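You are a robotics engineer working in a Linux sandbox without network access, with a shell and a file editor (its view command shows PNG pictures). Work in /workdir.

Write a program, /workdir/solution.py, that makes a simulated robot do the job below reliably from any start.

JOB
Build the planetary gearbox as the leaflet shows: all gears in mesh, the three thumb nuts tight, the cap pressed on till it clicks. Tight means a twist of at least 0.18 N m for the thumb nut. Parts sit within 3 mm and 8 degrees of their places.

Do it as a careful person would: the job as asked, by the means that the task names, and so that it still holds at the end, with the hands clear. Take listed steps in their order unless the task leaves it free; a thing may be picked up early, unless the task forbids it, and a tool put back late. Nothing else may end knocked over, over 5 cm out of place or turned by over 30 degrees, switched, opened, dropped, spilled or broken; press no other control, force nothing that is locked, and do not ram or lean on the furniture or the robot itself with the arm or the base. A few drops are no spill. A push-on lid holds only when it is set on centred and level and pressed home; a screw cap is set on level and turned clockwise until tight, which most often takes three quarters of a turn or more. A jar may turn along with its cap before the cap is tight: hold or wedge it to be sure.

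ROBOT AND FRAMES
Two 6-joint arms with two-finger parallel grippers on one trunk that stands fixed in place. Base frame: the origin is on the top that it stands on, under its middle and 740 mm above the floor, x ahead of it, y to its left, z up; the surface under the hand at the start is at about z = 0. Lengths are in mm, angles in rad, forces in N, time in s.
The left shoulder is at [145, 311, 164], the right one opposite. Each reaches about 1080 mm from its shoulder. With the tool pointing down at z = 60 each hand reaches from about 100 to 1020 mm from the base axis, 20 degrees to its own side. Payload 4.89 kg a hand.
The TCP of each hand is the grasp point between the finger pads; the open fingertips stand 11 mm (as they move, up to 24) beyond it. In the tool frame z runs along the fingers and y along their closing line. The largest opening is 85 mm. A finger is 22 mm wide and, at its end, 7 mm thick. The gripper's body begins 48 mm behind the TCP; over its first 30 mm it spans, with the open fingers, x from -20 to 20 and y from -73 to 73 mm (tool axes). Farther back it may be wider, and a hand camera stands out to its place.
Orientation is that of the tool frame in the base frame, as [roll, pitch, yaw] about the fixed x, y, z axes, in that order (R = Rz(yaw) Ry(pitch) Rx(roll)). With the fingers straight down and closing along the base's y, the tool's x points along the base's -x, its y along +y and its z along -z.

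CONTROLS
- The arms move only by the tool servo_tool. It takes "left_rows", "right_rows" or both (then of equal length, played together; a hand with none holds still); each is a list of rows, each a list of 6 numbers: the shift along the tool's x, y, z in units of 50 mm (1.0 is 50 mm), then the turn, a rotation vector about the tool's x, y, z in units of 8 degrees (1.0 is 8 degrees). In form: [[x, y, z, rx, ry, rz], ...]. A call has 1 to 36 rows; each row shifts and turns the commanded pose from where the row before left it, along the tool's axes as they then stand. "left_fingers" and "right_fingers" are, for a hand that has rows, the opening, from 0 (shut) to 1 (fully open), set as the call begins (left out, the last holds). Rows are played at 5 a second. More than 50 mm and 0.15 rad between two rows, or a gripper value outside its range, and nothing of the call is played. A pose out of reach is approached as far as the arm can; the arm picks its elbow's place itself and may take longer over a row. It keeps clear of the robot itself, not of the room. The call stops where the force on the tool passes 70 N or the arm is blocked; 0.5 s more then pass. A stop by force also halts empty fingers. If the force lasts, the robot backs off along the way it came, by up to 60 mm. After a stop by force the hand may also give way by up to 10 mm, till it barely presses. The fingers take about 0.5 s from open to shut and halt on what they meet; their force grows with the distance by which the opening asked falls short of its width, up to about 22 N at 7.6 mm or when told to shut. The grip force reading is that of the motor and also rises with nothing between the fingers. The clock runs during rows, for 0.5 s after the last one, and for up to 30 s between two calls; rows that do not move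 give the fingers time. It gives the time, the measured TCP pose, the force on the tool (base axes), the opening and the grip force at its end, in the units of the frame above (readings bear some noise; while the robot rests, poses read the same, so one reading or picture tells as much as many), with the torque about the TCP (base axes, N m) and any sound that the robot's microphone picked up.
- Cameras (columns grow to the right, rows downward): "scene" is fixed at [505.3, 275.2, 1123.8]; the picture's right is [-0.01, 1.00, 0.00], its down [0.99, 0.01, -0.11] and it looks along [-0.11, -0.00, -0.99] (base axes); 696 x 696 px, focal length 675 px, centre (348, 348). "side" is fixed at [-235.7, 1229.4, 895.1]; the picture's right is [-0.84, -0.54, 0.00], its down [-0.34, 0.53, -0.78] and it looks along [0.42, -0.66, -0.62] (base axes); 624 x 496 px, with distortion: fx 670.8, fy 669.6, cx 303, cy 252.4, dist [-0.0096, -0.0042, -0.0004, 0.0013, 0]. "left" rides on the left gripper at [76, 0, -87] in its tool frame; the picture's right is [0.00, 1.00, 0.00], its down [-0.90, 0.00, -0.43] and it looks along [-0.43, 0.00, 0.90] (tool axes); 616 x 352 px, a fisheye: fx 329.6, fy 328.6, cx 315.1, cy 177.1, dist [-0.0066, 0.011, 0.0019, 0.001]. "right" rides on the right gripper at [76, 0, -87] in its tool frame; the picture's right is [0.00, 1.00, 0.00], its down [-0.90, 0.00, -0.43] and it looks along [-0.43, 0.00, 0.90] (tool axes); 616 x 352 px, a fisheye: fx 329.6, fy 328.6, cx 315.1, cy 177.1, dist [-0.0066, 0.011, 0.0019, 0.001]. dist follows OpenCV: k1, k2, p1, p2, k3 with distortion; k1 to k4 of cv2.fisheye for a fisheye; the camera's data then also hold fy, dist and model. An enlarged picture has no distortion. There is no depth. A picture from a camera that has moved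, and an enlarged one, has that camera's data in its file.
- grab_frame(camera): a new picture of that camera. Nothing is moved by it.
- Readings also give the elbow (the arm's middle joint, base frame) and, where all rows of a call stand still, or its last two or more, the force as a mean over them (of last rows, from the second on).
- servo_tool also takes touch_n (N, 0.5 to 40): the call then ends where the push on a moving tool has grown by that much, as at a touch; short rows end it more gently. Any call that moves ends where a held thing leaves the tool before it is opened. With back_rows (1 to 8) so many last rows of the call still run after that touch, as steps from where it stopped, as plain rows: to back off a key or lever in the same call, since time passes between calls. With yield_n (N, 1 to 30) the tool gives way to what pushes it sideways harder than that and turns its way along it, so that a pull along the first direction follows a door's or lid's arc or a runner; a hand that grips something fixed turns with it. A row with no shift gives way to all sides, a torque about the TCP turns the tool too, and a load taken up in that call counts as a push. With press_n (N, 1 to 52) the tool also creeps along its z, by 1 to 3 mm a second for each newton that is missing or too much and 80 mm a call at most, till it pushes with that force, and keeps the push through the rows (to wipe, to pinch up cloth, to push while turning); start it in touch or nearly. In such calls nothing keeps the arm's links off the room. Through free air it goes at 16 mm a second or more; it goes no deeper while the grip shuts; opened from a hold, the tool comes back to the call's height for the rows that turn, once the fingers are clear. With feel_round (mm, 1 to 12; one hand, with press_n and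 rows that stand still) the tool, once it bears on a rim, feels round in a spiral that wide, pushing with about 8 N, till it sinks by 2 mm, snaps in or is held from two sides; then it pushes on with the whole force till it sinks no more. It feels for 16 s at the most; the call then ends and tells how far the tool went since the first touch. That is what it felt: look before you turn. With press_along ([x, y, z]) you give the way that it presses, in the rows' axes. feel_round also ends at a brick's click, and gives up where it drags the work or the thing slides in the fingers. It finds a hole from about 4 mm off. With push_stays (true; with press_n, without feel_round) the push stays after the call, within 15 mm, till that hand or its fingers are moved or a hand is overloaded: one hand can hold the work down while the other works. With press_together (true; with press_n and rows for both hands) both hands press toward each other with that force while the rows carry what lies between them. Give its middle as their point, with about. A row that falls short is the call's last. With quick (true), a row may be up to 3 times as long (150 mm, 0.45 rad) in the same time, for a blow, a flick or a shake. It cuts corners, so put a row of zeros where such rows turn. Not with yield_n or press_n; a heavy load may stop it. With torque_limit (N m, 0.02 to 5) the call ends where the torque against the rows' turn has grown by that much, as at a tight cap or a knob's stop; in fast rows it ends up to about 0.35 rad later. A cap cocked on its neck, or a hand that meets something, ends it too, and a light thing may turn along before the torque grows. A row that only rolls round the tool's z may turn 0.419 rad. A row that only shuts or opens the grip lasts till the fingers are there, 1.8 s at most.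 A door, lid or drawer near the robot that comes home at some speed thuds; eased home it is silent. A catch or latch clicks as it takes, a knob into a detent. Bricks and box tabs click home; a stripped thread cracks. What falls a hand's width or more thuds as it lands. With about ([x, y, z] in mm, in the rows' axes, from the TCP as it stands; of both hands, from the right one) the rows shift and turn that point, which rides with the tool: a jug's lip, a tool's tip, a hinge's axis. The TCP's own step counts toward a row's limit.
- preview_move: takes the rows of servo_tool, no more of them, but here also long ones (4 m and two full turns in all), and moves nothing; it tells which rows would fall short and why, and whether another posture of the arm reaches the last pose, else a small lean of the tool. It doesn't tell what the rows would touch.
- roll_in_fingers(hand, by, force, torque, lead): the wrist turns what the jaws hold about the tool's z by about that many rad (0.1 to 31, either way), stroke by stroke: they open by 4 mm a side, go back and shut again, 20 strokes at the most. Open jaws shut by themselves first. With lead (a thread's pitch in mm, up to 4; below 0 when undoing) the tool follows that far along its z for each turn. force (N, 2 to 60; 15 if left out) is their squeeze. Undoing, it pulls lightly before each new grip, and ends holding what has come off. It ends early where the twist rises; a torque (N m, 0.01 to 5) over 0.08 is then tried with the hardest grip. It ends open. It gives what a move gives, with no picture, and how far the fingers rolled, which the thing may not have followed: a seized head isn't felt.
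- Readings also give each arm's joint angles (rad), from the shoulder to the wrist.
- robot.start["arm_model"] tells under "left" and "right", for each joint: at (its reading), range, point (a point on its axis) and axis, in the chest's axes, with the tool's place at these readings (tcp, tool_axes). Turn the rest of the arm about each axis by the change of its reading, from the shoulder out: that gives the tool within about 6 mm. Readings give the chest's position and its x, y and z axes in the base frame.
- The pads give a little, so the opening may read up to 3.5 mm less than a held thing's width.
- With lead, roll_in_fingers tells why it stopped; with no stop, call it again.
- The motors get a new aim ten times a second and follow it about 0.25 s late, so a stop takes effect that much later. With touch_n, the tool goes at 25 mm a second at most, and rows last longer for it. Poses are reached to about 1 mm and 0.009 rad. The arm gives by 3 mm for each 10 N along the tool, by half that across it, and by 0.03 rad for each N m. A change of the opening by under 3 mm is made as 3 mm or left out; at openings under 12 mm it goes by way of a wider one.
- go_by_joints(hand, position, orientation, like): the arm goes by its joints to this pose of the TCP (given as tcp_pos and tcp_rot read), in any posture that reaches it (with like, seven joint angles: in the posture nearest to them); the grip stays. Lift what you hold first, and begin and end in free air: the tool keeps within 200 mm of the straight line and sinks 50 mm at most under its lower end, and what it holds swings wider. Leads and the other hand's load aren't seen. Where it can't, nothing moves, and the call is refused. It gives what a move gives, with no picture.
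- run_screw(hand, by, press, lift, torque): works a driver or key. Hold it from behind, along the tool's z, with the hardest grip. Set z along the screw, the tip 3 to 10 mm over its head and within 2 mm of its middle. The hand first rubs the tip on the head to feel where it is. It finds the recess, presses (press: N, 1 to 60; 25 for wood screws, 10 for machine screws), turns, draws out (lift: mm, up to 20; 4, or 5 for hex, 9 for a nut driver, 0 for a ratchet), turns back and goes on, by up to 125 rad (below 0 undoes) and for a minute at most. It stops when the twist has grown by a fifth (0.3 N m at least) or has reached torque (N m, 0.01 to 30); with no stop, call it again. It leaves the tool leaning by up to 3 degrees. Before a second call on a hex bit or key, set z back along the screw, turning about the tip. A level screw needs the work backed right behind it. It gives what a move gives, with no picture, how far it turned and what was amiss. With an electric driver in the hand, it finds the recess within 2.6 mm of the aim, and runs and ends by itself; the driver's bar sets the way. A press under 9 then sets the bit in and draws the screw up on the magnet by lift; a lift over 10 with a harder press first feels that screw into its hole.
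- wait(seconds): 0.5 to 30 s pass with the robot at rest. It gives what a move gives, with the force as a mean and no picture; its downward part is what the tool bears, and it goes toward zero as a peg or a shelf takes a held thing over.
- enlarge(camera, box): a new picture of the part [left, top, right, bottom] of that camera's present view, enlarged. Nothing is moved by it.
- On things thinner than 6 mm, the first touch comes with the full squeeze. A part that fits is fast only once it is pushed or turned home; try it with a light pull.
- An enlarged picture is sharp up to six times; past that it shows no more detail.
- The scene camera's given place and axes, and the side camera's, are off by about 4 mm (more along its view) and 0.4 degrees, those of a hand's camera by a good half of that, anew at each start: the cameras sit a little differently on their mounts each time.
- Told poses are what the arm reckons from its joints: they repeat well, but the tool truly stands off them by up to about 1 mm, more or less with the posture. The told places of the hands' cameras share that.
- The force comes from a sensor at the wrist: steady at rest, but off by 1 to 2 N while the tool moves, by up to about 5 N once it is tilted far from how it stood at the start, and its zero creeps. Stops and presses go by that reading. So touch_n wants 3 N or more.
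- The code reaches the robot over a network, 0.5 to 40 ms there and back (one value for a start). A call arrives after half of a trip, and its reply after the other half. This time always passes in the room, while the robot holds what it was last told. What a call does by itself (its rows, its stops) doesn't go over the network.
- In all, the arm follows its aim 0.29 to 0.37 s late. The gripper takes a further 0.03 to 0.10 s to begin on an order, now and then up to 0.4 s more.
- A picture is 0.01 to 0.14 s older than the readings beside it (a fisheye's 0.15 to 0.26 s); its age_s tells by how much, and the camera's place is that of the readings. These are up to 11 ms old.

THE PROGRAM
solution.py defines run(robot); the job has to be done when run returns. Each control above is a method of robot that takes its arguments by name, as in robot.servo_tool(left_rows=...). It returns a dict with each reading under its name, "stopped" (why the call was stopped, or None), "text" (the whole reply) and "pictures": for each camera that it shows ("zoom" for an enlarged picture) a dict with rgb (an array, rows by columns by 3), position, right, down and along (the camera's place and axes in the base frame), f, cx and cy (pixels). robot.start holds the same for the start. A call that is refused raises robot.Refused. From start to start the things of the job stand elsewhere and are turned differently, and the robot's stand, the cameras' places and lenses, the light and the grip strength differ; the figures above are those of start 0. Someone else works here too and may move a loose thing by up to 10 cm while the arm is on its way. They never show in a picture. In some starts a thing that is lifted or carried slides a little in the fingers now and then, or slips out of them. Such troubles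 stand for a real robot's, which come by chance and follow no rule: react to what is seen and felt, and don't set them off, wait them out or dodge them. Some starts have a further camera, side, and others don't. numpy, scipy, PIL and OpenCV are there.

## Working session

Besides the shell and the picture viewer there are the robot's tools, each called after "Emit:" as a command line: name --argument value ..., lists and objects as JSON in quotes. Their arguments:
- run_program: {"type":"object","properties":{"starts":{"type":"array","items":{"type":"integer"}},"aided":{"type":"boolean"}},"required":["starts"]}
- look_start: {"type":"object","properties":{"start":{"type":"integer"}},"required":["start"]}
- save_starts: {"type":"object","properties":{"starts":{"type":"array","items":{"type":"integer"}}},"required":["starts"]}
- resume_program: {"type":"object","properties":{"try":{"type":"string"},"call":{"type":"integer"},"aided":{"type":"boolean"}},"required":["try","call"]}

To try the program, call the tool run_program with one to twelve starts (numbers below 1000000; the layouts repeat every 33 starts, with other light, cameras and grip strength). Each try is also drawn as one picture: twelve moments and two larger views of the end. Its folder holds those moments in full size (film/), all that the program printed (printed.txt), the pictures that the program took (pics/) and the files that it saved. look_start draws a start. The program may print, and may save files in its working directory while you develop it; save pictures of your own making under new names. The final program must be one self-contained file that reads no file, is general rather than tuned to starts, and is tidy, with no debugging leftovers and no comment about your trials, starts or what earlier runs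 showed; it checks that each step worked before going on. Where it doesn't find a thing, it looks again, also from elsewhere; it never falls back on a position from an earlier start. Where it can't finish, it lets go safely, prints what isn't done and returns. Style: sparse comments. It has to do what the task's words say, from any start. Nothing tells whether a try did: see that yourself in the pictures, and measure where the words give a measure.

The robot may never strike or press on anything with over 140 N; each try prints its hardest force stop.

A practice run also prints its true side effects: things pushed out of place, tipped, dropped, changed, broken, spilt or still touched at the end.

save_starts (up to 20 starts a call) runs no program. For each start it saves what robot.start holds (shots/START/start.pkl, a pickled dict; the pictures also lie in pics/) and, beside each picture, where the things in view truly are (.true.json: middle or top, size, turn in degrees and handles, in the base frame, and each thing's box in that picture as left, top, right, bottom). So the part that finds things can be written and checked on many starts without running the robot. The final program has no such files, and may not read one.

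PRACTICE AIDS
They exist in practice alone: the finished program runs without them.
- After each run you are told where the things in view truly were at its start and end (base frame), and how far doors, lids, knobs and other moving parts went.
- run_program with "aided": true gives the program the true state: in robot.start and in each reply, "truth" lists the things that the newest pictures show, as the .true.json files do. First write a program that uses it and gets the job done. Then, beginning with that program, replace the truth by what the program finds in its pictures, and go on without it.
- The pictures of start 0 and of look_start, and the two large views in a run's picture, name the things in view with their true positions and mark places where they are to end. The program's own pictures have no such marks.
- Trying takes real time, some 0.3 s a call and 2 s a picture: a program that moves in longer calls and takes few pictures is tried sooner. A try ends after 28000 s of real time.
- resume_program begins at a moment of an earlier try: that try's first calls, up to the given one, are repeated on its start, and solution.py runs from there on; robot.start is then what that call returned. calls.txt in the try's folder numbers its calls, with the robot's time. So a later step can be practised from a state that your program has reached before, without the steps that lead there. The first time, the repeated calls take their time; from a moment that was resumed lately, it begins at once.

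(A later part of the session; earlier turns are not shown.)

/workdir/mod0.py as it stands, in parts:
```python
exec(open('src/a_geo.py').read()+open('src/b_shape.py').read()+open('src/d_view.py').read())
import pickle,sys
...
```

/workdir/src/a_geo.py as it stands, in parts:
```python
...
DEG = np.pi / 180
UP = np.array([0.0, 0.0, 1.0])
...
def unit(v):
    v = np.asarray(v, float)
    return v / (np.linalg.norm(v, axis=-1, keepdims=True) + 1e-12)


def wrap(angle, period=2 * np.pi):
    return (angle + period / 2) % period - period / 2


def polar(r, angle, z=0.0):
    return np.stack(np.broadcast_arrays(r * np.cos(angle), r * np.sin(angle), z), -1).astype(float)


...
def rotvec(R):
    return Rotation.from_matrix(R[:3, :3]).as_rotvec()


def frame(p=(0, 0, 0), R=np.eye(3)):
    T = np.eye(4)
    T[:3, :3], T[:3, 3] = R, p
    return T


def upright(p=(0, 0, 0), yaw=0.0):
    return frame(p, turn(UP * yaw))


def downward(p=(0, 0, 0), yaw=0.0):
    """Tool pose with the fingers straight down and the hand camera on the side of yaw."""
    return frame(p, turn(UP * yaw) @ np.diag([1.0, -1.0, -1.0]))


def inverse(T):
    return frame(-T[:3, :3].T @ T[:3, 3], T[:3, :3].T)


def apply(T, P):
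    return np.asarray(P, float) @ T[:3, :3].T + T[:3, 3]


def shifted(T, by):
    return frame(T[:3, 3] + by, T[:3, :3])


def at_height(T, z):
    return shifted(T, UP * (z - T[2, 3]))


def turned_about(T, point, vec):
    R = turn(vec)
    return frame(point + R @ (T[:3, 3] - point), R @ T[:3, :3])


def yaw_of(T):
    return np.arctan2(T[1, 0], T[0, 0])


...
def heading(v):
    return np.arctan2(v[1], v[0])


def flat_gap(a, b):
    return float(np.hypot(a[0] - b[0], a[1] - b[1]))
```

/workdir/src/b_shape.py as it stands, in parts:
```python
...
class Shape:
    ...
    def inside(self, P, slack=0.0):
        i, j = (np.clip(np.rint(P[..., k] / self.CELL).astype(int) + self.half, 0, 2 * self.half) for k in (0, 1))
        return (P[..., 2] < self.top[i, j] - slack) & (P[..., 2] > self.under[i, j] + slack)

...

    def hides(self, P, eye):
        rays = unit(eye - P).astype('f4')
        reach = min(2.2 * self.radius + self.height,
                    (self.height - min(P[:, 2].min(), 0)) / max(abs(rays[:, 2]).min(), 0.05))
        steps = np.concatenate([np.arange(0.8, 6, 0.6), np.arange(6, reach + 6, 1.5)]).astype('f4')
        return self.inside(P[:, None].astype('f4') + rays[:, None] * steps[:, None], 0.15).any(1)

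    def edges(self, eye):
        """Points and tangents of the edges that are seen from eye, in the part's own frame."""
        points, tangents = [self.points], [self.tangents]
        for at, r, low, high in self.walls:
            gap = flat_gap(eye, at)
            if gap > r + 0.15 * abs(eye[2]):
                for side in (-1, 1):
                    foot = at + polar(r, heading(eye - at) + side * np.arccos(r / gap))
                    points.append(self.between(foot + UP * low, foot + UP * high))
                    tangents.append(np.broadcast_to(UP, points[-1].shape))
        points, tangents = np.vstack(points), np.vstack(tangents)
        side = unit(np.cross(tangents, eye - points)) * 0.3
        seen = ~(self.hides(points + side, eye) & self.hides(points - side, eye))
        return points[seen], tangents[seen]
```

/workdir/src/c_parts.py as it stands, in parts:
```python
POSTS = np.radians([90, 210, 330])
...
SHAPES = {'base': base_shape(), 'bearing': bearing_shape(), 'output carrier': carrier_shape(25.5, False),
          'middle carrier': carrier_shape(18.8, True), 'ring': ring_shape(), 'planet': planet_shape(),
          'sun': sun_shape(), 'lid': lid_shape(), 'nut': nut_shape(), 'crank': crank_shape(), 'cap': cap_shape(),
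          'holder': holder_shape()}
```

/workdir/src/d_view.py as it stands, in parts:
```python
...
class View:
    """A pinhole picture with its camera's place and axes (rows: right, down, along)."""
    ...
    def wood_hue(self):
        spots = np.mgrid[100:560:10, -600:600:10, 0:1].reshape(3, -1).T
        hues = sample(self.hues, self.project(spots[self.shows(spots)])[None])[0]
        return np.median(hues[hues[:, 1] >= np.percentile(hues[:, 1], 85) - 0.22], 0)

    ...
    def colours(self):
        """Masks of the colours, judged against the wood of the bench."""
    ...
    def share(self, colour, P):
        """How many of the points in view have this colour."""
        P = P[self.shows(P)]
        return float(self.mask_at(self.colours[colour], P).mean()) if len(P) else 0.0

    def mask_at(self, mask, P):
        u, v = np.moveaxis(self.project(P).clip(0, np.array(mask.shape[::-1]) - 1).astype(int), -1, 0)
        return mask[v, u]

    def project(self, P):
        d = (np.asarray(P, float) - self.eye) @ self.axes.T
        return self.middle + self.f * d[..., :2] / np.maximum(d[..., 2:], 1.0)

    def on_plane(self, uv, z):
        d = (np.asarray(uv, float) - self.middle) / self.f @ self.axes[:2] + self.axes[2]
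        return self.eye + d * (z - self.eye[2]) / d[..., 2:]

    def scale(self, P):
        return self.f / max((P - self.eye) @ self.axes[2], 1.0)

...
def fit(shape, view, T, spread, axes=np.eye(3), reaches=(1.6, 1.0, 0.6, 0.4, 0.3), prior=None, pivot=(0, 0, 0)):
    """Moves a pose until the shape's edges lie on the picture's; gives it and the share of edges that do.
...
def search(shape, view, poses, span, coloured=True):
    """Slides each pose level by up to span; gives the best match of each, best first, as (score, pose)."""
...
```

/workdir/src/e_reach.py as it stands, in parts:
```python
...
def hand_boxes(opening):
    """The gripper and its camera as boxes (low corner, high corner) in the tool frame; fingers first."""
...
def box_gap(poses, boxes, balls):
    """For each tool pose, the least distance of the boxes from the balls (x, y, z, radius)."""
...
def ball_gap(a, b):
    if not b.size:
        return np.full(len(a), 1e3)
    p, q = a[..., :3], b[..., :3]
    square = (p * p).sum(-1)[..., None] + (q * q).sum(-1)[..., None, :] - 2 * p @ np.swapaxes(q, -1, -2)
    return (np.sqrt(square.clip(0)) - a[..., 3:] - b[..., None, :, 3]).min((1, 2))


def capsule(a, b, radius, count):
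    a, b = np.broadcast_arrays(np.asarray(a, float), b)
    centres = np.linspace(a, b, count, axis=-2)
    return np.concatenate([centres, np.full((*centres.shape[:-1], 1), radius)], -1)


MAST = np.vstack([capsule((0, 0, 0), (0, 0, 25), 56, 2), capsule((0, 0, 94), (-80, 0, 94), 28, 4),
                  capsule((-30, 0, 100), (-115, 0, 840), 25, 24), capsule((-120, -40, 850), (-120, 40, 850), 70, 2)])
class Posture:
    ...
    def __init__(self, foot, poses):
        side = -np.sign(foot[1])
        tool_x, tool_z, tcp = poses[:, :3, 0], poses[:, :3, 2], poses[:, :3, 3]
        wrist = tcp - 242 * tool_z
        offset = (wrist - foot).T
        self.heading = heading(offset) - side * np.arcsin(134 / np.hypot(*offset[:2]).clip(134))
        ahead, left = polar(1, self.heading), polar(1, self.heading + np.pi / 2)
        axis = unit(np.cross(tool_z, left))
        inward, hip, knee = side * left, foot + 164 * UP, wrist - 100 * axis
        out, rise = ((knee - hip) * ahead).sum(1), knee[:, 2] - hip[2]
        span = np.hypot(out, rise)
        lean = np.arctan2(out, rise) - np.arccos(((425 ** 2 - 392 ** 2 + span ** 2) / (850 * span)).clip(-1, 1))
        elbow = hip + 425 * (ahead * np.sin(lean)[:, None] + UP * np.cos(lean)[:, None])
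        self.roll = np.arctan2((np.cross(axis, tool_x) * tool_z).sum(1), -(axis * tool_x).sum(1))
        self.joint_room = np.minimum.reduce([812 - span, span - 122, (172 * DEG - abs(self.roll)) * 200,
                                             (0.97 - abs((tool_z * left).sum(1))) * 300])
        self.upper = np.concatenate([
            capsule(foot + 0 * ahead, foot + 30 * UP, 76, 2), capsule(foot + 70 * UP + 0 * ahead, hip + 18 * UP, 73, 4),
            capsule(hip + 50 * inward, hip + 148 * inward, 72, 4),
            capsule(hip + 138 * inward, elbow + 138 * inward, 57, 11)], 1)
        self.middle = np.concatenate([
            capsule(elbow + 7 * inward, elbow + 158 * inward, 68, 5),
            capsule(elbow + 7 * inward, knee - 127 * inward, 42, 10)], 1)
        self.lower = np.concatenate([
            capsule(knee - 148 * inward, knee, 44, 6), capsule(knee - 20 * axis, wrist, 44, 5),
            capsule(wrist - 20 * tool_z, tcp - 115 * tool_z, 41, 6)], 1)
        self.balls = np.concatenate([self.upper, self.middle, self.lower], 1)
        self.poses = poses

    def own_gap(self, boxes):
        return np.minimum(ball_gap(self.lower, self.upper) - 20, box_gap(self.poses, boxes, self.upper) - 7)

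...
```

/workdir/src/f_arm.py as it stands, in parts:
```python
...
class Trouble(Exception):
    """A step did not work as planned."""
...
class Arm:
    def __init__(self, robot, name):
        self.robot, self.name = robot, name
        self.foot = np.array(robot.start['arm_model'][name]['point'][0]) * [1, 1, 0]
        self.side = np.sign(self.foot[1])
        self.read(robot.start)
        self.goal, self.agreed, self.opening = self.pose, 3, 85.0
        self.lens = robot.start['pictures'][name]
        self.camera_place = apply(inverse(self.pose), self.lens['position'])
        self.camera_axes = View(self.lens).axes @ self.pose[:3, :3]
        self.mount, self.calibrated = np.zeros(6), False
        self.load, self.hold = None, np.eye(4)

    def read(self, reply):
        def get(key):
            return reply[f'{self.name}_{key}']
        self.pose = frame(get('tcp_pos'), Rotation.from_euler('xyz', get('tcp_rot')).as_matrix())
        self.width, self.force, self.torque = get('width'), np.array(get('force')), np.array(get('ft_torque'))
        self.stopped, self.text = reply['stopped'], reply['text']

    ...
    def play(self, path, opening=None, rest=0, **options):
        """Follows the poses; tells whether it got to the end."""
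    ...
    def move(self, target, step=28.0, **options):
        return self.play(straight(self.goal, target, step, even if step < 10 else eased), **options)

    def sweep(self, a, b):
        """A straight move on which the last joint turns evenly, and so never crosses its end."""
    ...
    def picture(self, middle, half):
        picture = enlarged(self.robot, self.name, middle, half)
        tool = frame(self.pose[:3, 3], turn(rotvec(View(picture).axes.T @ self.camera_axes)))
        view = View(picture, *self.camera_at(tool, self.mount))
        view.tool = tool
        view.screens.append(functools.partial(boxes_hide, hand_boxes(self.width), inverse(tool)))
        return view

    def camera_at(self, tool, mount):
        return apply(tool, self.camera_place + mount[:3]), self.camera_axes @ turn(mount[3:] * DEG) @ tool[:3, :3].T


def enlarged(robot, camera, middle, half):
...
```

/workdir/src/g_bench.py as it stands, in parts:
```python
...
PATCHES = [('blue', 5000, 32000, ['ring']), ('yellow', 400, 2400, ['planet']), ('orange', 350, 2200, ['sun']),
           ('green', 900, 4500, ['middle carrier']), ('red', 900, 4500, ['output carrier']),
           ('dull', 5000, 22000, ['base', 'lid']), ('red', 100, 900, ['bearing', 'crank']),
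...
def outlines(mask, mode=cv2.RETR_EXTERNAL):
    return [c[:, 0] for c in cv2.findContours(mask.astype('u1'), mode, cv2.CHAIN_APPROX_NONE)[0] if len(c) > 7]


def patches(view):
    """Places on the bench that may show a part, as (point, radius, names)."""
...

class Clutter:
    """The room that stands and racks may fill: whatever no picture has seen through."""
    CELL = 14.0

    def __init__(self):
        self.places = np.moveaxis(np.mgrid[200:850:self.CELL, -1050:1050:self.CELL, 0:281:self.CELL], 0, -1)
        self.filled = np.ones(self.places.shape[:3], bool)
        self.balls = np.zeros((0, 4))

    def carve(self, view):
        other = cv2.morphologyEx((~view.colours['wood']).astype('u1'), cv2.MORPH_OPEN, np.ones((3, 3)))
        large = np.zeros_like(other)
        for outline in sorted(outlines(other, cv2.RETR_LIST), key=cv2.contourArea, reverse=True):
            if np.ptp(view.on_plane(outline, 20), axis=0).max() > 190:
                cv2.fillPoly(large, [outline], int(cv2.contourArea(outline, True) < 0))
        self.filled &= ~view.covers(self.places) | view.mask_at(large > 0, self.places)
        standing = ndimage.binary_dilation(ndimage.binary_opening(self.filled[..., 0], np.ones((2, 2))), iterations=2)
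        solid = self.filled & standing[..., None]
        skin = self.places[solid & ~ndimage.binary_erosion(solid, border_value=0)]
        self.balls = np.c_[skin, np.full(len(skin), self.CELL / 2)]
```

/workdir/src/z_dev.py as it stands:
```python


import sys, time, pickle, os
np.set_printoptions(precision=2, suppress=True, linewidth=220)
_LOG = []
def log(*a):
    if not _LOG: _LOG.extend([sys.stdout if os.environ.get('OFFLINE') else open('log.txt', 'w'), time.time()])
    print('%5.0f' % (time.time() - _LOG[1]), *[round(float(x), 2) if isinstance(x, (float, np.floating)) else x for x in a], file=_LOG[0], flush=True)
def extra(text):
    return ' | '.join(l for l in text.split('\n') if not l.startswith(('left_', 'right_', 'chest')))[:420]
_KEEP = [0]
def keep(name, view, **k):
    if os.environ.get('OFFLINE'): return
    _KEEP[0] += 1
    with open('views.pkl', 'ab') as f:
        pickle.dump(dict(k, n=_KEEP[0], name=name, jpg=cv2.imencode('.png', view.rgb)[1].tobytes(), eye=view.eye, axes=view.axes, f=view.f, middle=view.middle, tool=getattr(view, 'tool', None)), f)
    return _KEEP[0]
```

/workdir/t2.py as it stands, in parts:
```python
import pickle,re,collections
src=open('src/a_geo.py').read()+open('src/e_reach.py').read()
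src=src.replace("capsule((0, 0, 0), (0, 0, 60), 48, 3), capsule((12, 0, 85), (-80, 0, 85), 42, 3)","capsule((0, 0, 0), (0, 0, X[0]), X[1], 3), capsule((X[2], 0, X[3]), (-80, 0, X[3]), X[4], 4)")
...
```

View /workdir/view/m.png

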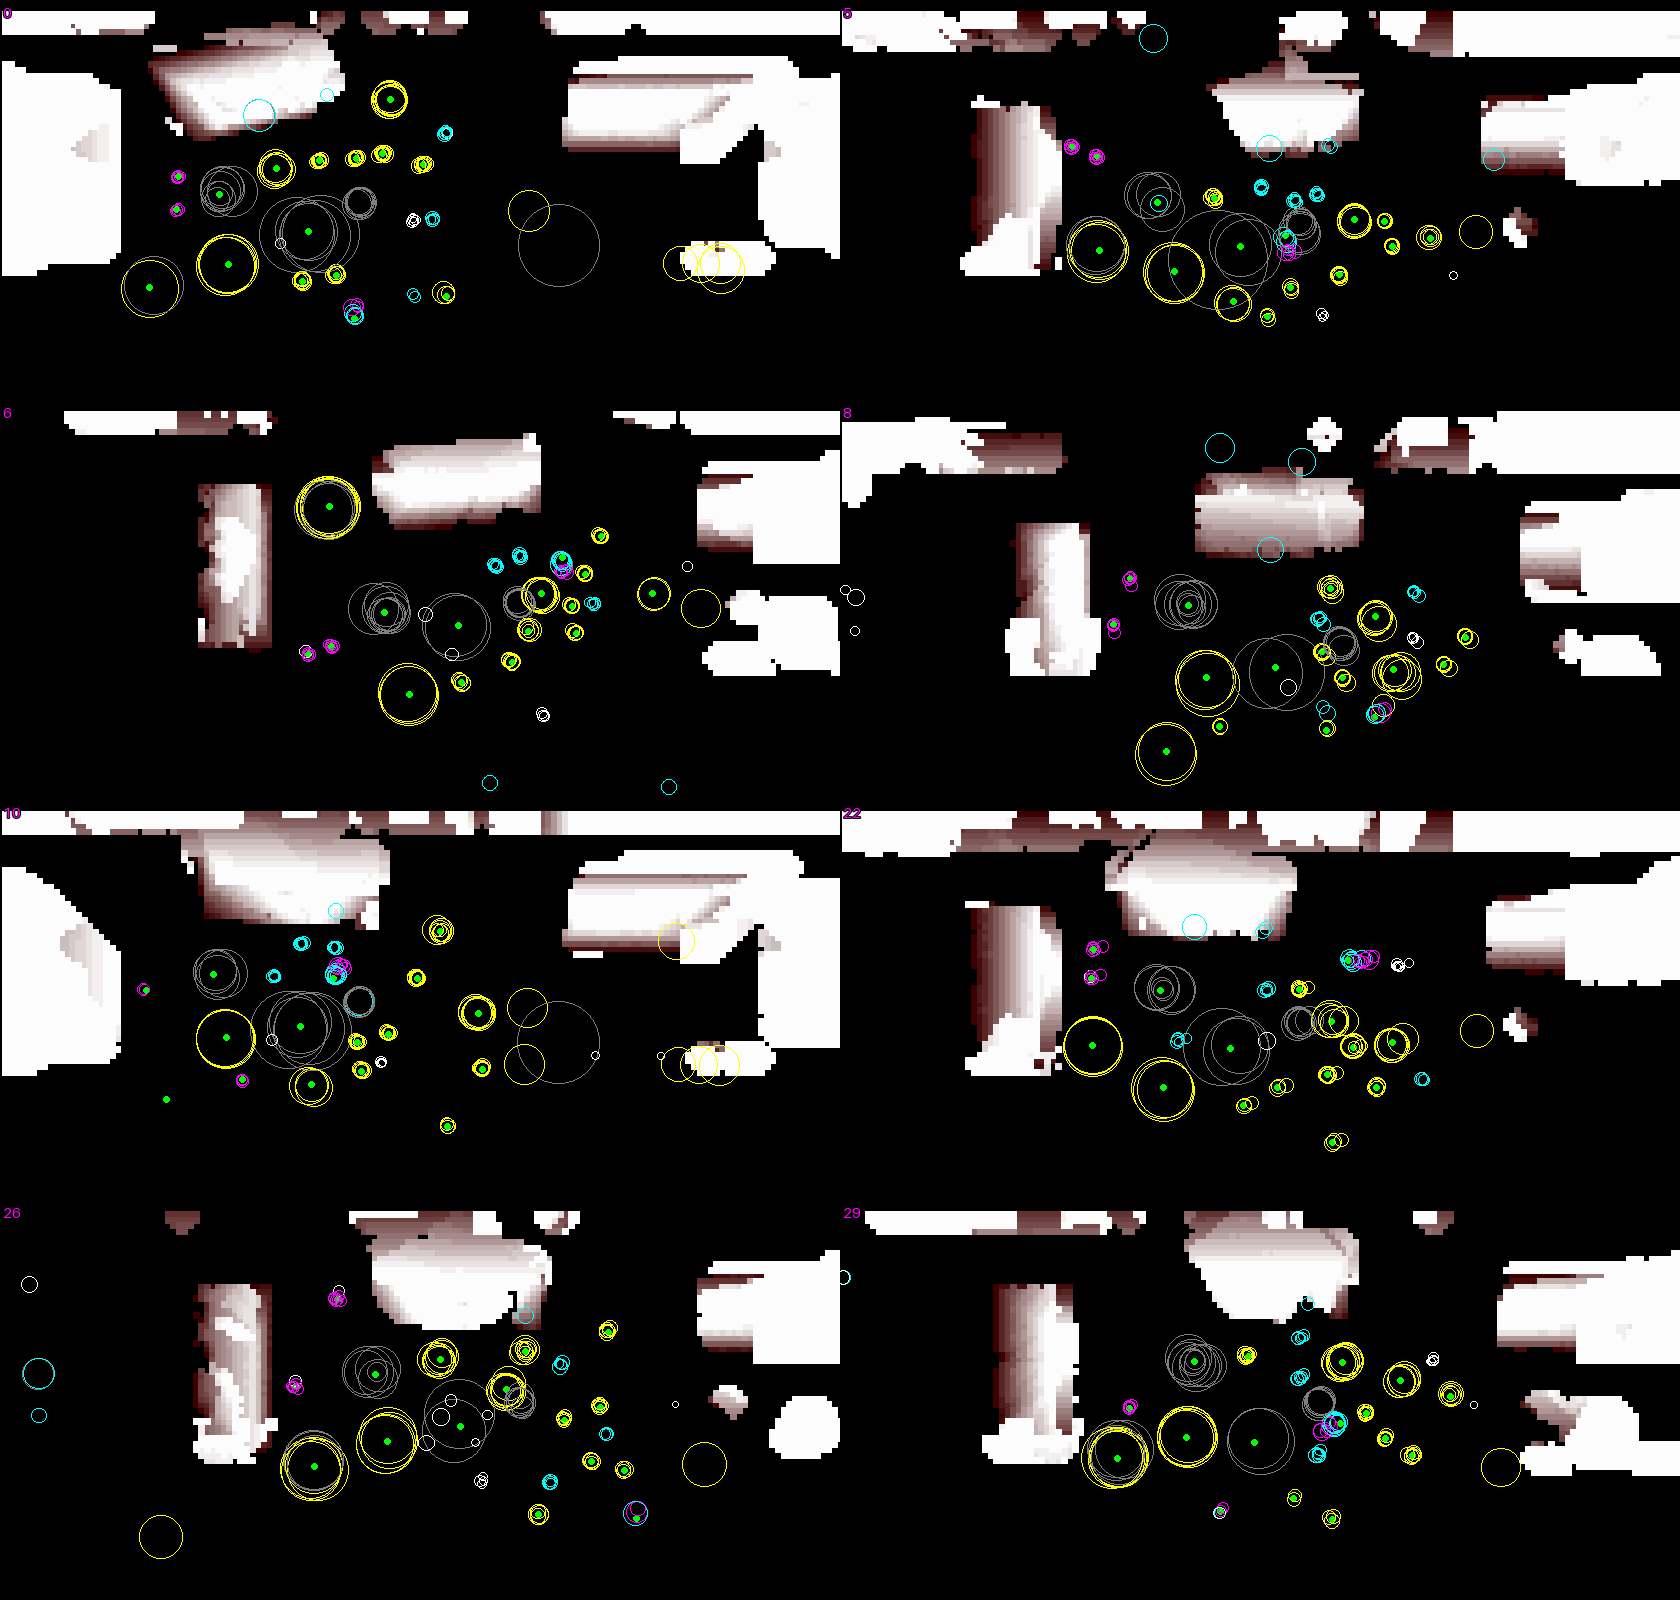

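```bash
cd /workdir && python3 - <<'EOF'
s=open('src/b_shape.py').read()
i=s.index("    def hides("); j=s.index("    def edges(")
s=s[:i]+'''    def hides(self, P, eye):
        rays, bound = unit(eye - P), np.hypot(self.radius, self.height / 2)
        to_middle = UP * self.height / 2 - P
        nearest = (to_middle * rays).sum(1)
        near = (np.linalg.norm(to_middle - nearest[:, None] * rays, axis=1) < bound) & (nearest > -bound)
        hidden = np.zeros(len(P), bool)
        if near.any():
            starts, rays = (P + rays * (nearest - bound).clip(0)[:, None])[near].astype('f4'), rays[near].astype('f4')
            reach = min(2 * bound, ((self.height - starts[:, 2]) / rays[:, 2].clip(0.01)).max())
            steps = np.r_[0.8:6:0.6, 6:max(reach, 0) + 7:1.5].astype('f4')
            hidden[near] = self.inside(starts[:, None] + rays[:, None] * steps[:, None], 0.15).any(1)
        return hidden

    @functools.cached_property
    def cloud(self):
        return self.points[np.unique(np.round(self.points / 4), axis=0, return_index=True)[1]]

'''+s[j:]
open('src/b_shape.py','w').write(s)

s=open('src/g_bench.py').read()
i=s.index("class Clutter")
s=s[:i]+'''def recognise(name, view, point, span):
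    """The best pose of an upright part near the point, as (score, pose); the score is 0 where none fits."""
    shape = SHAPES[name]
    period = 2 * np.pi / shape.fold if shape.fold else 0
    yaws = np.linspace(0, period, int(period * np.sqrt(shape.radius) * 2.2) + 1, endpoint=False)
    poses = [upright((*point[:2], 0), yaw) @ frame(-shape.points.mean(0) * [1, 1, 0]) for yaw in yaws]
    results = []
    for _, T in search(shape, view, poses, span)[:2]:
        _, T = search(shape, view, [T], 4)[0]
        T, score = fit(shape, view, T, (4, 4, 2, 0.3, 0.3, 5 * bool(period)))
        results.append((score * (min(view.share(c, apply(T, spots)) for c, spots in shape.marks) > 0.3), T))
    return max(results, key=lambda result: result[0])


class Thing:
    def __init__(self, name, pose):
        self.name, self.shape, self.pose, self.fitted = name, SHAPES[name], pose, name == 'base'

    @property
    def place(self):
        return self.pose[:3, 3]

    @property
    def middle(self):
        return apply(self.pose, UP * self.shape.height / 2)

    @property
    def size(self):
        return np.hypot(self.shape.radius, self.shape.height / 3)

    @property
    def cloud(self):
        return apply(self.pose, self.shape.cloud)

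    def hides(self, P, eye):
        return self.shape.hides(apply(inverse(self.pose), P), apply(inverse(self.pose), eye))

    def covers(self, view, point):
        hull = cv2.convexHull(view.project(self.cloud).astype('f4'))
        return cv2.pointPolygonTest(hull, view.project(point).tolist(), True) > -4 * view.scale(point)


class FixedCamera:
    def __init__(self, robot, name):
        self.robot, self.name, self.whole = robot, name, View(robot.start['pictures'][name])
        self.wood = self.whole.wood_hue()

    def look(self, point, radius):
        return self.picture(self.whole.project(point), radius * self.whole.scale(point))

    def look_round(self):
        return self.look(np.array([300.0, 0, 0]), 950)

    def picture(self, middle, half):
        view = View(enlarged(self.robot, self.name, middle, half))
        view.wood = self.wood
        return view


class Clutter:
    """The room that stands and racks may fill: whatever no picture has seen through."""
    CELL = 14.0
    CORNER = np.array([-80.0, -1120.0, 0.0])

    def __init__(self):
        self.filled = np.zeros((68, 161, 30), bool)
        self.filled[20:, :, :21] = True
        self.field = None

    def remove(self, free):
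        cells = np.argwhere(self.filled)
        self.filled[tuple(cells[free(self.CORNER + self.CELL * cells)].T)] = False
        self.field = None

    def carve(self, view):
        other = cv2.morphologyEx((~view.colours['wood']).astype('u1'), cv2.MORPH_OPEN, np.ones((2, 2)))
        other = cv2.dilate(other, cv2.getStructuringElement(cv2.MORPH_ELLIPSE, (int(view.f / 38) | 1,) * 2))
        cv2.fillPoly(other, [rim for rim in outlines(other == 0) if cv2.contourArea(rim) < 0.012 * other.size], 1)
        self.remove(lambda P: view.covers(P) & (view.mask_at(other, P) == 0))

    def forget(self, thing):
        self.remove(lambda P: np.hypot(*(P - thing.place).T[:2]) < thing.shape.radius + 14)

    def gap(self, P):
        if self.field is None:
            standing = ndimage.binary_opening(self.filled[..., 0], np.ones((2, 2)))
            solid = self.filled & ndimage.binary_dilation(standing, iterations=3)[..., None]
            self.field = self.CELL * np.where(solid, 1 - ndimage.distance_transform_edt(solid),
                                              ndimage.distance_transform_edt(~solid))
        cells = np.moveaxis((P - self.CORNER) / self.CELL, -1, 0)
        return ndimage.map_coordinates(self.field, cells, order=1, mode='nearest')
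'''
open('src/g_bench.py','w').write(s)

s=open('src/f_arm.py').read()
s=s.replace("self.mount, self.calibrated = np.zeros(6), False","self.mount, self.calibrated, self.wood = np.zeros(6), False, None")
s=s.replace("""        view.tool = tool
        view.screens.append(functools.partial(boxes_hide, hand_boxes(self.width), inverse(tool)))
""","""        view.screens.append(functools.partial(boxes_hide, hand_boxes(self.width)[:-1], inverse(tool)))
        self.wood = view.wood_hue() if self.wood is None else self.wood
        view.tool, view.wood = tool, self.wood
""")
open('src/f_arm.py','w').write(s)
s=open('src/e_reach.py').read()
s=s.replace("        self.poses = poses\n","        self.hand = capsule(tcp - 20 * tool_z, tcp - 90 * tool_z + 25 * tool_x, 80, 2)\n        self.poses = poses\n")
open('src/e_reach.py','w').write(s)
s=open('src/z_dev.py').read()
s=s.replace("('left_', 'right_', 'chest')","('left_', 'right_', 'chest', 'head pan', 'left joints', 'right joints', 'clock')").replace("tool=getattr(view, 'tool', None)","tool=view.tool, wood=view.wood")
open('src/z_dev.py','w').write(s)
s=open('off.py').read()
s=s.replace("v.d=d;","v.d=d; v.wood=d.get('wood');")
open('off.py','w').write(s)
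EOF
cat > src/h_cell.py <<'EOF'


# ---------------------------------------------------------------- the work cell

KIT = {'base': 1, 'bearing': 2, 'output carrier': 1, 'middle carrier': 1, 'ring': 2, 'planet': 6, 'sun': 1,
       'lid': 1, 'nut': 3, 'crank': 1, 'cap': 1}
HIGH = 420
LOOKOUTS = [(690, 170, 300), (320, 140, 270), (430, 400, 270), (560, 520, 270)]
MORE_LOOKOUTS = [(400, 720, 250), (160, 790, 270), (130, 110, 220), (640, 330, 300), (480, 0, 180)]


def squeeze(gap, wanted):
    """0 while there is room to spare, 1 at contact."""
    return np.clip(1 - gap / wanted, 0, None) ** 2


def as_balls(P):
    return np.c_[P, np.zeros(len(P))]


class Cell:
    """Both arms, the cameras and what is known of the bench."""

    def __init__(self, robot):
        self.robot = robot
        self.arms = [Arm(robot, 'left'), Arm(robot, 'right')]
        self.cameras = [FixedCamera(robot, name) for name in ('scene', 'side') if name in robot.start['pictures']]
        self.things, self.strangers, self.clutter = [], [], Clutter()

    def other(self, arm):
        return self.arms[arm is self.arms[0]]

    def named(self, name, fitted=None):
        return [thing for thing in self.things if thing.name == name and fitted in (None, thing.fitted)]

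    def missing(self):
        return [name for name, count in KIT.items() if len(self.named(name)) < count]

    def strain(self, arm, poses, opening, wanted=15, spared=None, beside=None):
        """How near each pose comes to a limit or an obstacle; the other arm counts where it stands if beside."""
        posture, boxes, other = arm.posture(poses), hand_boxes(opening), self.other(arm).posture()
        robot = np.vstack([MAST, other.balls[0], other.hand[0]] if beside else [MAST, other.balls[0, :6]])
        total = squeeze(posture.joint_room, 20) + squeeze(posture.own_gap(boxes), 25)
        total += squeeze(posture.gap(boxes, robot) + 5, 30)
        poses, places = posture.poses, posture.poses[:, :3, 3]
        corners = np.array([corner for box in boxes for corner in itertools.product(*box.T)])
        corners = corners @ poses[:, :3, :3].transpose(0, 2, 1) + places[:, None]
        links = posture.balls[:, 6:]
        total += squeeze(self.clutter.gap(corners).min(1) + 8, 40)
        total += squeeze((self.clutter.gap(links[..., :3]) - links[..., 3]).min(1) + 12, 30)
        gaps = np.full(len(poses), 1e3)
        for thing in self.things:
            if thing is not spared and thing is not arm.load:
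                near = np.linalg.norm(places - thing.middle, axis=1) < thing.size + 110
                gaps[near] = np.minimum(gaps[near], box_gap(poses[near], boxes, as_balls(thing.cloud)))
        built = [thing.cloud[thing.cloud[:, 2] > 95] for thing in self.things if thing.fitted]
        total += 0.5 * squeeze(ball_gap(links[:, :4], as_balls(np.vstack([np.zeros((0, 3)), *built]))), 15)
        return total + squeeze(gaps, wanted)

    def load_strain(self, arm, poses):
        if not arm.load:
            return 0.0
        poses = np.array(poses) @ arm.hold
        box = np.array([[arm.load.shape.cloud.min(0), arm.load.shape.cloud.max(0)]])
        others = np.vstack([thing.cloud for thing in self.things if thing is not arm.load])
        rim = arm.load.shape.cloud[::4] @ poses[:, :3, :3].transpose(0, 2, 1) + poses[:, None, :3, 3]
        return squeeze(box_gap(poses, box, as_balls(others)), 14) + squeeze(self.clutter.gap(rim).min(1) + 8, 40)

    def route(self, arm, target, beside=False):
        """The cheapest way to the target, as (strain on the way, poses)."""
        start = arm.goal

        def strain(poses):
            return self.strain(arm, poses, max(arm.opening, arm.width), beside=beside) + self.load_strain(arm, poses)

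        def length(corners):
            return np.linalg.norm(np.diff(np.array(corners)[:, :3, 3], axis=0), axis=1).sum()
        level = max(start[2, 3], target[2, 3])
        ways = [[start, target]]
        for z in {level, level + 50, max(level, 330), max(level, HIGH)}:
            a, b = at_height(start, z), at_height(target, z)
            direct = arm.sweep(a, b)
            halfway = direct[len(direct) // 2]
            ways.append([start, a, b, target])
            for shift in polar(np.array([[110], [260]]), np.arange(8) * np.pi / 4).reshape(-1, 3):
                via = shifted(halfway, shift)
                swing = np.diff(arm.posture([halfway, via]).heading)[0]
                ways.append([start, a, turned_about(via, via[:3, 3], UP * swing), b, target])
        unavoidable, best = strain([start, target]).max(), (np.inf, np.inf, None)
        for corners in sorted(ways, key=length):
            if length(corners) / 1500 >= best[0]:
                break
            path = [T for a, b in itertools.pairwise(corners) if not np.allclose(a, b) for T in arm.sweep(a, b)]
            extra = max(strain(path or [target]).max() - unavoidable, 0)
            best = min(best, (extra + length(corners) / 1500, extra, path or [target]), key=lambda way: way[0])
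        return best[1:]

    def travel(self, arm, target, then=(), opening=None):
        """Goes to the target, with the other arm clear of the way and of the poses that follow."""
        if opening is not None:
            arm.opening = opening
        extra, path = self.route(arm, target)
        log('travel', arm.name, target[:3, 3], 'yaw', yaw_of(target) / DEG, 'extra', extra, len(path))  # dev
        if extra > 1.5:
            raise Trouble(f'the {arm.name} arm has no clear way')
        self.make_room(arm, [*path[::2], target, *then])
        if not arm.play(path, opening, rest=2) or np.linalg.norm(arm.pose[:3, 3] - target[:3, 3]) > 6:
            raise Trouble(f'the {arm.name} arm did not get there: {arm.stopped}')

    def make_room(self, arm, poses):
        other, work, boxes = self.other(arm), arm.posture(poses), hand_boxes(50)

        def crowding(pose):
            posture = other.posture(pose)
            return squeeze(work.gap(boxes, np.vstack([posture.balls[0, 6:], posture.hand[0]])).min() + 5, 40)
        best = (crowding(other.goal), None)
        if best[0] < 0.1:
            return
        roll = wrap(yaw_of(other.goal) - other.posture().heading[0] - np.pi).clip(-1.6, 1.6)
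        parks = []
        for r, bearing in itertools.product((470, 600), other.side * np.radians(np.arange(-30, 150, 12))):
            place = other.foot + polar(r, bearing, 390)
            park = downward(place, other.posture(downward(place)).heading[0] + np.pi + roll)
            cost = crowding(park) + self.strain(other, park, other.width)[0]
            parks.append((cost + 0.05 * abs(other.side * bearing - 0.3), park))
        for cost, park in sorted(parks, key=lambda choice: choice[0])[:8]:
            if cost < best[0]:
                extra, path = self.route(other, park, beside=True)
                best = min(best, (cost + 2 * extra, path), key=lambda choice: choice[0])
        log('park', other.name, best[0], None if best[1] is None else best[1][-1][:3, 3])  # dev
        if best[1] and not other.play(best[1]):
            raise Trouble(f'the {other.name} arm could not make room: {other.stopped}')

    def scan(self, camera):
        """Takes a wide picture and brings the list of things up to date with it."""
        view = camera.look_round()
        keep('wide ' + camera.name, view)  # dev
        self.clutter.carve(view)
        for thing in [t for t in self.things if not t.fitted and t not in [arm.load for arm in self.arms]]:
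            if camera in self.arms and view.covers(thing.cloud).all() and view.share('wood', thing.cloud) > 0.9:
                log('gone', thing.name, thing.place)  # dev
                self.things.remove(thing)
        for point, radius, names in patches(view):
            tried = sum(flat_gap(point, place) < 20 and names == guess for place, guess in self.strangers)
            if tried < 2 and not any(thing.covers(view, point) for thing in self.things):
                self.examine(camera, point, radius, names)

    def examine(self, camera, point, radius, names):
        size = max(SHAPES[name].radius for name in names)
        view = camera.look(point, max(radius, size) * 1.15 + 14)
        results = [(*recognise(name, view, point, 8 + radius / 2), name) for name in names]
        score, pose, name = max(results, key=lambda result: result[0])
        log('examine', keep('examine', view, point=point, radius=radius, names=names, pose=pose, kind=name), camera.name, point, [(r[2], round(r[0], 2)) for r in results], pose[:3, 3], yaw_of(pose) / DEG)  # dev
        if score < 0.4:
            self.strangers.append((point, names))
        elif all(flat_gap(twin.place, pose[:3, 3]) > twin.shape.radius + 10 for twin in self.named(name)):
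            self.things.append(Thing(name, pose))
            self.clutter.forget(self.things[-1])

    def survey(self):
        for arm in self.arms:
            arm.move(at_height(arm.goal, HIGH))
        for arm in sorted(self.arms, key=lambda arm: -arm.side * arm.pose[1, 3]):
            arm.play(arm.sweep(arm.goal, self.lookout(arm, *LOOKOUTS[-1])))
        for arm in self.arms:
            for spot in LOOKOUTS:
                arm.play(arm.sweep(arm.goal, self.lookout(arm, *spot)), rest=2)
                self.scan(arm)
        self.scan(self.cameras[0])
        self.hunt(lambda: not self.missing())

    @staticmethod
    def lookout(arm, x, y, yaw):
        return downward((x, arm.side * y, HIGH), arm.side * yaw * DEG)

    def hunt(self, found):
        """Looks from one place after another until found() holds."""
        for spot, arm in itertools.product(MORE_LOOKOUTS + LOOKOUTS, self.arms):
            self.strangers.clear()
            for camera in self.cameras:
                if not found():
                    self.scan(camera)
            if found():
                return
            target = self.lookout(arm, *spot)
            if self.strain(arm, target, 85)[0] + self.route(arm, target)[0] < 0.4:
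                self.travel(arm, target)
                self.scan(arm)

    def calibrate(self, arm):
        """Finds how the hand camera sits on its mount by looking at the base from several sides."""
        base = self.named('base')[0]
        keys = np.vstack([polar(50, np.arange(9) * 40 * DEG, 45), polar(60, POSTS, 108)])
        ahead, sights = arm.posture(downward(base.place)).heading[0], []
        for roll, z, lean in [(-140, 160, (0, 0)), (-90, 170, (20, 0)), (-45, 240, (0, 0)), (0, 170, (0, 18)),
                              (45, 170, (-20, 0)), (90, 170, (0, -12)), (140, 160, (0, 0))]:
            pose = downward((*base.place[:2], z), ahead + np.pi - arm.side * roll * DEG)
            pose = turned_about(pose, base.middle + 30 * UP, pose[:3, :2] @ np.radians(lean))
            pose = min((pose, shifted(pose, 70 * UP)), key=lambda T: self.strain(arm, T, 85)[0].round(1))
            if self.strain(arm, pose, 85)[0] > 0.4:
                continue
            self.travel(arm, pose, opening=85)
            view = arm.look(base.middle + 10 * UP, 88)
            _, T = search(base.shape, view, [base.pose @ upright(yaw=k * 2 * DEG) for k in range(-2, 3)], 20)[0]
            T, score = fit(base.shape, view, T, (4, 4, 4, 0.6, 0.6, 2), reaches=(2.5, 1.6, 1, 0.6, 0.4, 0.3))
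            log('calib', keep('calib', view, pose=T, kind='base'), score, T[:3, 3], rotvec(T) / DEG)  # dev
            if score > 0.3:
                sights.append((view, view.project(apply(T, keys))))
        if len(sights) < 3:
            self.things.remove(base)
            raise Trouble('the base is not where it was seen')

        def errors(x):
            for view, _ in sights:
                view.eye, view.axes = arm.camera_at(view.tool, x[:6])
            points = apply(upright(x[6:9], x[9]), keys)
            misses = [(view.project(points) - uv).ravel() / view.scale(base.middle) for view, uv in sights]
            return np.r_[np.concatenate(misses) / 0.3, x[:3] / 3, x[3:6] / 0.3, x[8] / 0.4]
        solved = least_squares(errors, np.r_[arm.mount, base.place, yaw_of(base.pose)], loss='soft_l1')
        arm.mount, arm.calibrated, base.pose = solved.x[:6], True, upright(solved.x[6:9], solved.x[9])
        log('mount', arm.name, solved.x, solved.x[9] / DEG, 'rms', 0.3 * solved.fun[:-7].reshape(len(sights), -1).std(1))  # dev
EOF
cat > probe.py <<'EOF'
def run(robot):
    c=Cell(robot); c.survey()
    for t in c.things: log('THING',t.name,t.place,yaw_of(t.pose)/DEG)
    log('missing',c.missing())
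    for a in c.arms[::-1]: c.calibrate(a)
    pickle.dump(dict(things=[(t.name,t.pose) for t in c.things],filled=c.clutter.filled,mount=[a.mount for a in c.arms]),open('state.pkl','wb'))
EOF
python3 build.py probe.py
cat > t.py <<'EOF'
from off import *
D=pickle.load(open('runs/007_start1/cal.pkl','rb'))
M={'oc':'output carrier','mc':'middle carrier'}
st=pickle.load(open('shots/1/start.pkl','rb'))
wood=View(st['pictures']['scene']).wood_hue()
seen={}
for d in D:
    n=M.get(d[3],d[3])
    if n not in SHAPES or seen.get(n,0)>2: continue
    seen[n]=seen.get(n,0)+1
    v=View(d[2]); v.wood=wood; t=time.time()
    p=v.on_plane(np.array([308.,308]),SHAPES[n].height/2)
    sc,T=recognise(n,v,p+[3,3,0],10); print(n,round(sc,2),T[:3,3],round(yaw_of(T)/DEG,1),'%.2fs'%(time.time()-t))
EOF
python3 t.py
```

```text
1111 lines
base 0.87 [320.02  88.89   0.1 ] 31.1 0.52s
base 0.86 [319.98  88.4   -0.01] 31.1 0.49s
base 0.84 [319.86  88.27  -0.08] 31.1 0.49s
planet 0.68 [ 306.73 -100.95    1.12] 16.9 0.08s
nut 0.0 [ 358.71 -216.66    2.21] 15.6 0.08s
cap 0.68 [ 300.8  -190.97   -0.16] -0.0 0.05s
middle carrier 0.81 [176.86 -60.79   1.17] 90.1 0.23s
sun 0.58 [ 159.11 -153.62    0.3 ] 43.8 0.14s
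planet 0.64 [ 307.32 -101.23    0.08] 17.0 0.08s
nut 0.85 [ 358.5  -216.3     1.87] 15.5 0.08s
cap 0.76 [ 302.06 -190.44   -0.35] 0.0 0.05s
ring 0.0 [253.31 283.77  -0.04] 3.0 0.27s
middle carrier 0.8 [176.34 -60.83   0.29] 90.1 0.19s
sun 0.66 [ 158.78 -151.58    1.24] 43.9 0.14s
output carrier 0.59 [120.99 172.01  -0.91] 76.2 0.22s
planet 0.68 [ 306.4  -100.52   -0.08] 16.9 0.08s
nut 0.63 [ 358.38 -217.1     0.42] 15.7 0.08s
cap 0.79 [ 301.21 -188.86   -0.56] 0.0 0.05s
holder 0.79 [372.9  -51.7    2.03] -0.0 0.05s
sun 0.71 [ 158.68 -151.73    0.39] 43.8 0.13s
middle carrier 0.09 [169.95 -54.73   0.01] 82.8 0.21s
holder 0.77 [373.86 -52.55   3.35] 0.0 0.05s
crank 0.83 [ 587.07 -127.65   -1.61] -72.2 0.46s
crank 0.72 [ 587.15 -127.3    -1.98] -72.4 0.48s
crank 0.8 [ 586.75 -127.66   -1.54] -73.1 0.45s
ring 0.85 [246.13 262.76   1.3 ] 26.9 0.24s
lid 0.1 [439.12 376.18  -0.3 ] 107.9 0.21s
bearing 0.84 [518.05 171.18   0.55] 0.0 0.05s
bearing 0.87 [518.15 170.99   0.11] -0.0 0.05s
lid 0.16 [405.65 372.25  -1.73] 24.5 0.22s
lid 0.87 [426.02 345.39   1.48] 113.3 0.20s
bearing 0.83 [518.26 169.72  -0.95] -0.0 0.05s
ring 0.0 [249.65 239.24   0.02] 49.0 0.26s
output carrier 0.16 [120.35 177.75  -1.54] 66.6 0.20s
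```

Emit:
run_program --starts '[1,10,26]'

```text
start 1: the program ran to its end; ended at 112 s after 87 calls; force stops 0; side effects: none; picture: runs/011_start1/film.png
truly, at the start (base frame, mm): gearbox base middle [325.0, 91.0, 54.0], turned -89.0 degrees; ring gear middle [255.0, 263.0, 12.0], turned -93.0 degrees; ring gear middle [258.0, 452.0, 12.0], turned -27.0 degrees; output carrier middle [119.0, 181.0, 24.0], turned -164.0 degrees; middle carrier middle [173.0, -52.0, 20.0], turned -150.0 degrees; planet gear middle [369.0, -137.0, 9.0], turned 149.0 degrees; planet gear middle [444.0, 83.0, 9.0], turned 175.0 degrees; planet gear middle [470.0, -140.0, 9.0], turned -58.0 degrees; planet gear middle [440.0, -260.0, 9.0], turned 110.0 degrees; planet gear middle [280.0, -264.0, 9.0], turned -44.0 degrees; planet gear middle [306.0, -99.0, 9.0], turned -163.0 degrees; sun gear middle [159.0, -150.0, 28.0], turned -136.0 degrees; gearbox lid middle [429.0, 353.0, 8.0], turned -7.0 degrees; ball bearing middle [560.0, 377.0, 4.0], turned -59.0 degrees; ball bearing middle [519.0, 172.0, 4.0], turned -17.0 degrees; gearbox crank middle [592.0, -141.0, 16.0], turned -73.0 degrees
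truly, at the end (base frame, mm): gearbox base middle [325.0, 91.0, 54.0], turned -89.0 degrees; ring gear middle [255.0, 263.0, 12.0], turned -93.0 degrees; ring gear middle [258.0, 452.0, 12.0], turned -27.0 degrees; output carrier middle [119.0, 181.0, 24.0], turned -164.0 degrees; middle carrier middle [173.0, -52.0, 20.0], turned -150.0 degrees; planet gear middle [369.0, -137.0, 9.0], turned 149.0 degrees; planet gear middle [444.0, 83.0, 9.0], turned 175.0 degrees; planet gear middle [470.0, -140.0, 9.0], turned -58.0 degrees; planet gear middle [440.0, -260.0, 9.0], turned 110.0 degrees; planet gear middle [280.0, -264.0, 9.0], turned -44.0 degrees; planet gear middle [306.0, -99.0, 9.0], turned -163.0 degrees; sun gear middle [159.0, -150.0, 28.0], turned -136.0 degrees; gearbox lid middle [429.0, 353.0, 8.0], turned -7.0 degrees; ball bearing middle [560.0, 377.0, 4.0], turned -59.0 degrees; ball bearing middle [519.0, 172.0, 4.0], turned -17.0 degrees; gearbox crank middle [592.0, -141.0, 16.0], turned -73.0 degrees

start 10: the program crashed; ended at 143 s after 89 calls; force stops 0; side effects: none; picture: runs/011_start10/film.png
truly, at the start (base frame, mm): gearbox base middle [320.0, 298.0, 54.0], turned -91.0 degrees; ring gear middle [292.0, 485.0, 12.0], turned -90.0 degrees; ring gear middle [127.0, 640.0, 12.0], turned 29.0 degrees; output carrier middle [165.0, 277.0, 24.0], turned -140.0 degrees; middle carrier middle [346.0, -139.0, 20.0], turned -173.0 degrees; planet gear middle [433.0, 7.0, 9.0], turned -9.0 degrees; planet gear middle [274.0, 156.0, 9.0], turned 92.0 degrees; planet gear middle [64.0, -68.0, 9.0], turned -146.0 degrees; planet gear middle [295.0, 79.0, 9.0], turned -146.0 degrees; planet gear middle [206.0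, -155.0, 9.0], turned 170.0 degrees; planet gear middle [201.0, 146.0, 9.0], turned -16.0 degrees; sun gear middle [552.0, -50.0, 28.0], turned -176.0 degrees; gearbox lid middle [448.0, 521.0, 8.0], turned -30.0 degrees; ball bearing middle [181.0, 444.0, 4.0], turned -19.0 degrees; ball bearing middle [405.0, 684.0, 4.0], turned 120.0 degrees; gearbox crank middle [446.0, 207.0, 16.0], turned -34.0 degrees
truly, at the end (base frame, mm): gearbox base middle [320.0, 298.0, 54.0], turned -91.0 degrees; ring gear middle [292.0, 485.0, 12.0], turned -90.0 degrees; ring gear middle [127.0, 640.0, 12.0], turned 29.0 degrees; output carrier middle [165.0, 277.0, 24.0], turned -140.0 degrees; middle carrier middle [346.0, -139.0, 20.0], turned -173.0 degrees; planet gear middle [433.0, 7.0, 9.0], turned -9.0 degrees; planet gear middle [274.0, 156.0, 9.0], turned 92.0 degrees; planet gear middle [64.0, -68.0, 9.0], turned -146.0 degrees; planet gear middle [295.0, 79.0, 9.0], turned -146.0 degrees; planet gear middle [206.0, -155.0, 9.0], turned 170.0 degrees; planet gear middle [201.0, 146.0, 9.0], turned -16.0 degrees; sun gear middle [552.0, -50.0, 28.0], turned -176.0 degrees; gearbox lid middle [448.0, 521.0, 8.0], turned -30.0 degrees; ball bearing middle [181.0, 444.0, 4.0], turned -19.0 degrees; ball bearing middle [405.0, 684.0, 4.0], turned 120.0 degrees; gearbox crank middle [446.0, 207.0, 16.0], turned -34.0 degrees
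Traceback (most recent call last):
  File "solution.py", line 1107, in run
    c=Cell(robot); c.survey()
                   ~~~~~~~~^^
  File "solution.py", line 1035, in survey
    self.hunt(lambda: not self.missing())
    ~~~~~~~~~^^^^^^^^^^^^^^^^^^^^^^^^^^^^
  File "solution.py", line 1052, in hunt
    self.travel(arm, target)
    ~~~~~~~~~~~^^^^^^^^^^^^^
  File "solution.py", line 973, in travel
    raise Trouble(f'the {arm.name} arm did not get there: {arm.stopped}')
<run_path>.Trouble: the left arm did not get there: None

start 26: the program crashed; ended at 141 s after 103 calls; force stops 0; side effects: none; picture: runs/011_start26/film.png
truly, at the start (base frame, mm): gearbox base middle [320.0, -100.0, 54.0], turned -90.0 degrees; ring gear middle [282.0, 81.0, 12.0], turned -84.0 degrees; ring gear middle [221.0, 264.0, 12.0], turned -89.0 degrees; output carrier middle [407.0, -224.0, 24.0], turned 7.0 degrees; middle carrier middle [488.0, -54.0, 20.0], turned 68.0 degrees; planet gear middle [330.0, -361.0, 9.0], turned -113.0 degrees; planet gear middle [550.0, -470.0, 9.0], turned -1.0 degrees; planet gear middle [362.0, -450.0, 9.0], turned -120.0 degrees; planet gear middle [93.0, -295.0, 9.0], turned 13.0 degrees; planet gear middle [226.0, -429.0, 9.0], turned 125.0 degrees; planet gear middle [204.0, -511.0, 9.0], turned 174.0 degrees; sun gear middle [502.0, -264.0, 28.0], turned -37.0 degrees; gearbox lid middle [447.0, 117.0, 8.0], turned -27.0 degrees; ball bearing middle [415.0, 311.0, 4.0], turned 136.0 degrees; ball bearing middle [631.0, 206.0, 4.0], turned 73.0 degrees; gearbox crank middle [100.0, -539.0, 16.0], turned 12.0 degrees
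truly, at the end (base frame, mm): gearbox base middle [320.0, -100.0, 54.0], turned -90.0 degrees; ring gear middle [282.0, 81.0, 12.0], turned -84.0 degrees; ring gear middle [221.0, 264.0, 12.0], turned -89.0 degrees; output carrier middle [407.0, -224.0, 24.0], turned 7.0 degrees; middle carrier middle [488.0, -54.0, 20.0], turned 68.0 degrees; planet gear middle [330.0, -361.0, 9.0], turned -113.0 degrees; planet gear middle [550.0, -470.0, 9.0], turned -1.0 degrees; planet gear middle [362.0, -450.0, 9.0], turned -120.0 degrees; planet gear middle [93.0, -295.0, 9.0], turned 13.0 degrees; planet gear middle [226.0, -429.0, 9.0], turned 125.0 degrees; planet gear middle [204.0, -511.0, 9.0], turned 174.0 degrees; sun gear middle [502.0, -264.0, 28.0], turned -37.0 degrees; gearbox lid middle [447.0, 117.0, 8.0], turned -27.0 degrees; ball bearing middle [415.0, 311.0, 4.0], turned 136.0 degrees; ball bearing middle [631.0, 206.0, 4.0], turned 73.0 degrees; gearbox crank middle [100.0, -539.0, 16.0], turned 12.0 degrees
Traceback (most recent call last):
  File "solution.py", line 1107, in run
    c=Cell(robot); c.survey()
                   ~~~~~~~~^^
  File "solution.py", line 1035, in survey
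    self.hunt(lambda: not self.missing())
    ~~~~~~~~~^^^^^^^^^^^^^^^^^^^^^^^^^^^^
  File "solution.py", line 1052, in hunt
    self.travel(arm, target)
    ~~~~~~~~~~~^^^^^^^^^^^^^
  File "solution.py", line 973, in travel
    raise Trouble(f'the {arm.name} arm did not get there: {arm.stopped}')
<run_path>.Trouble: the right arm did not get there: None
```

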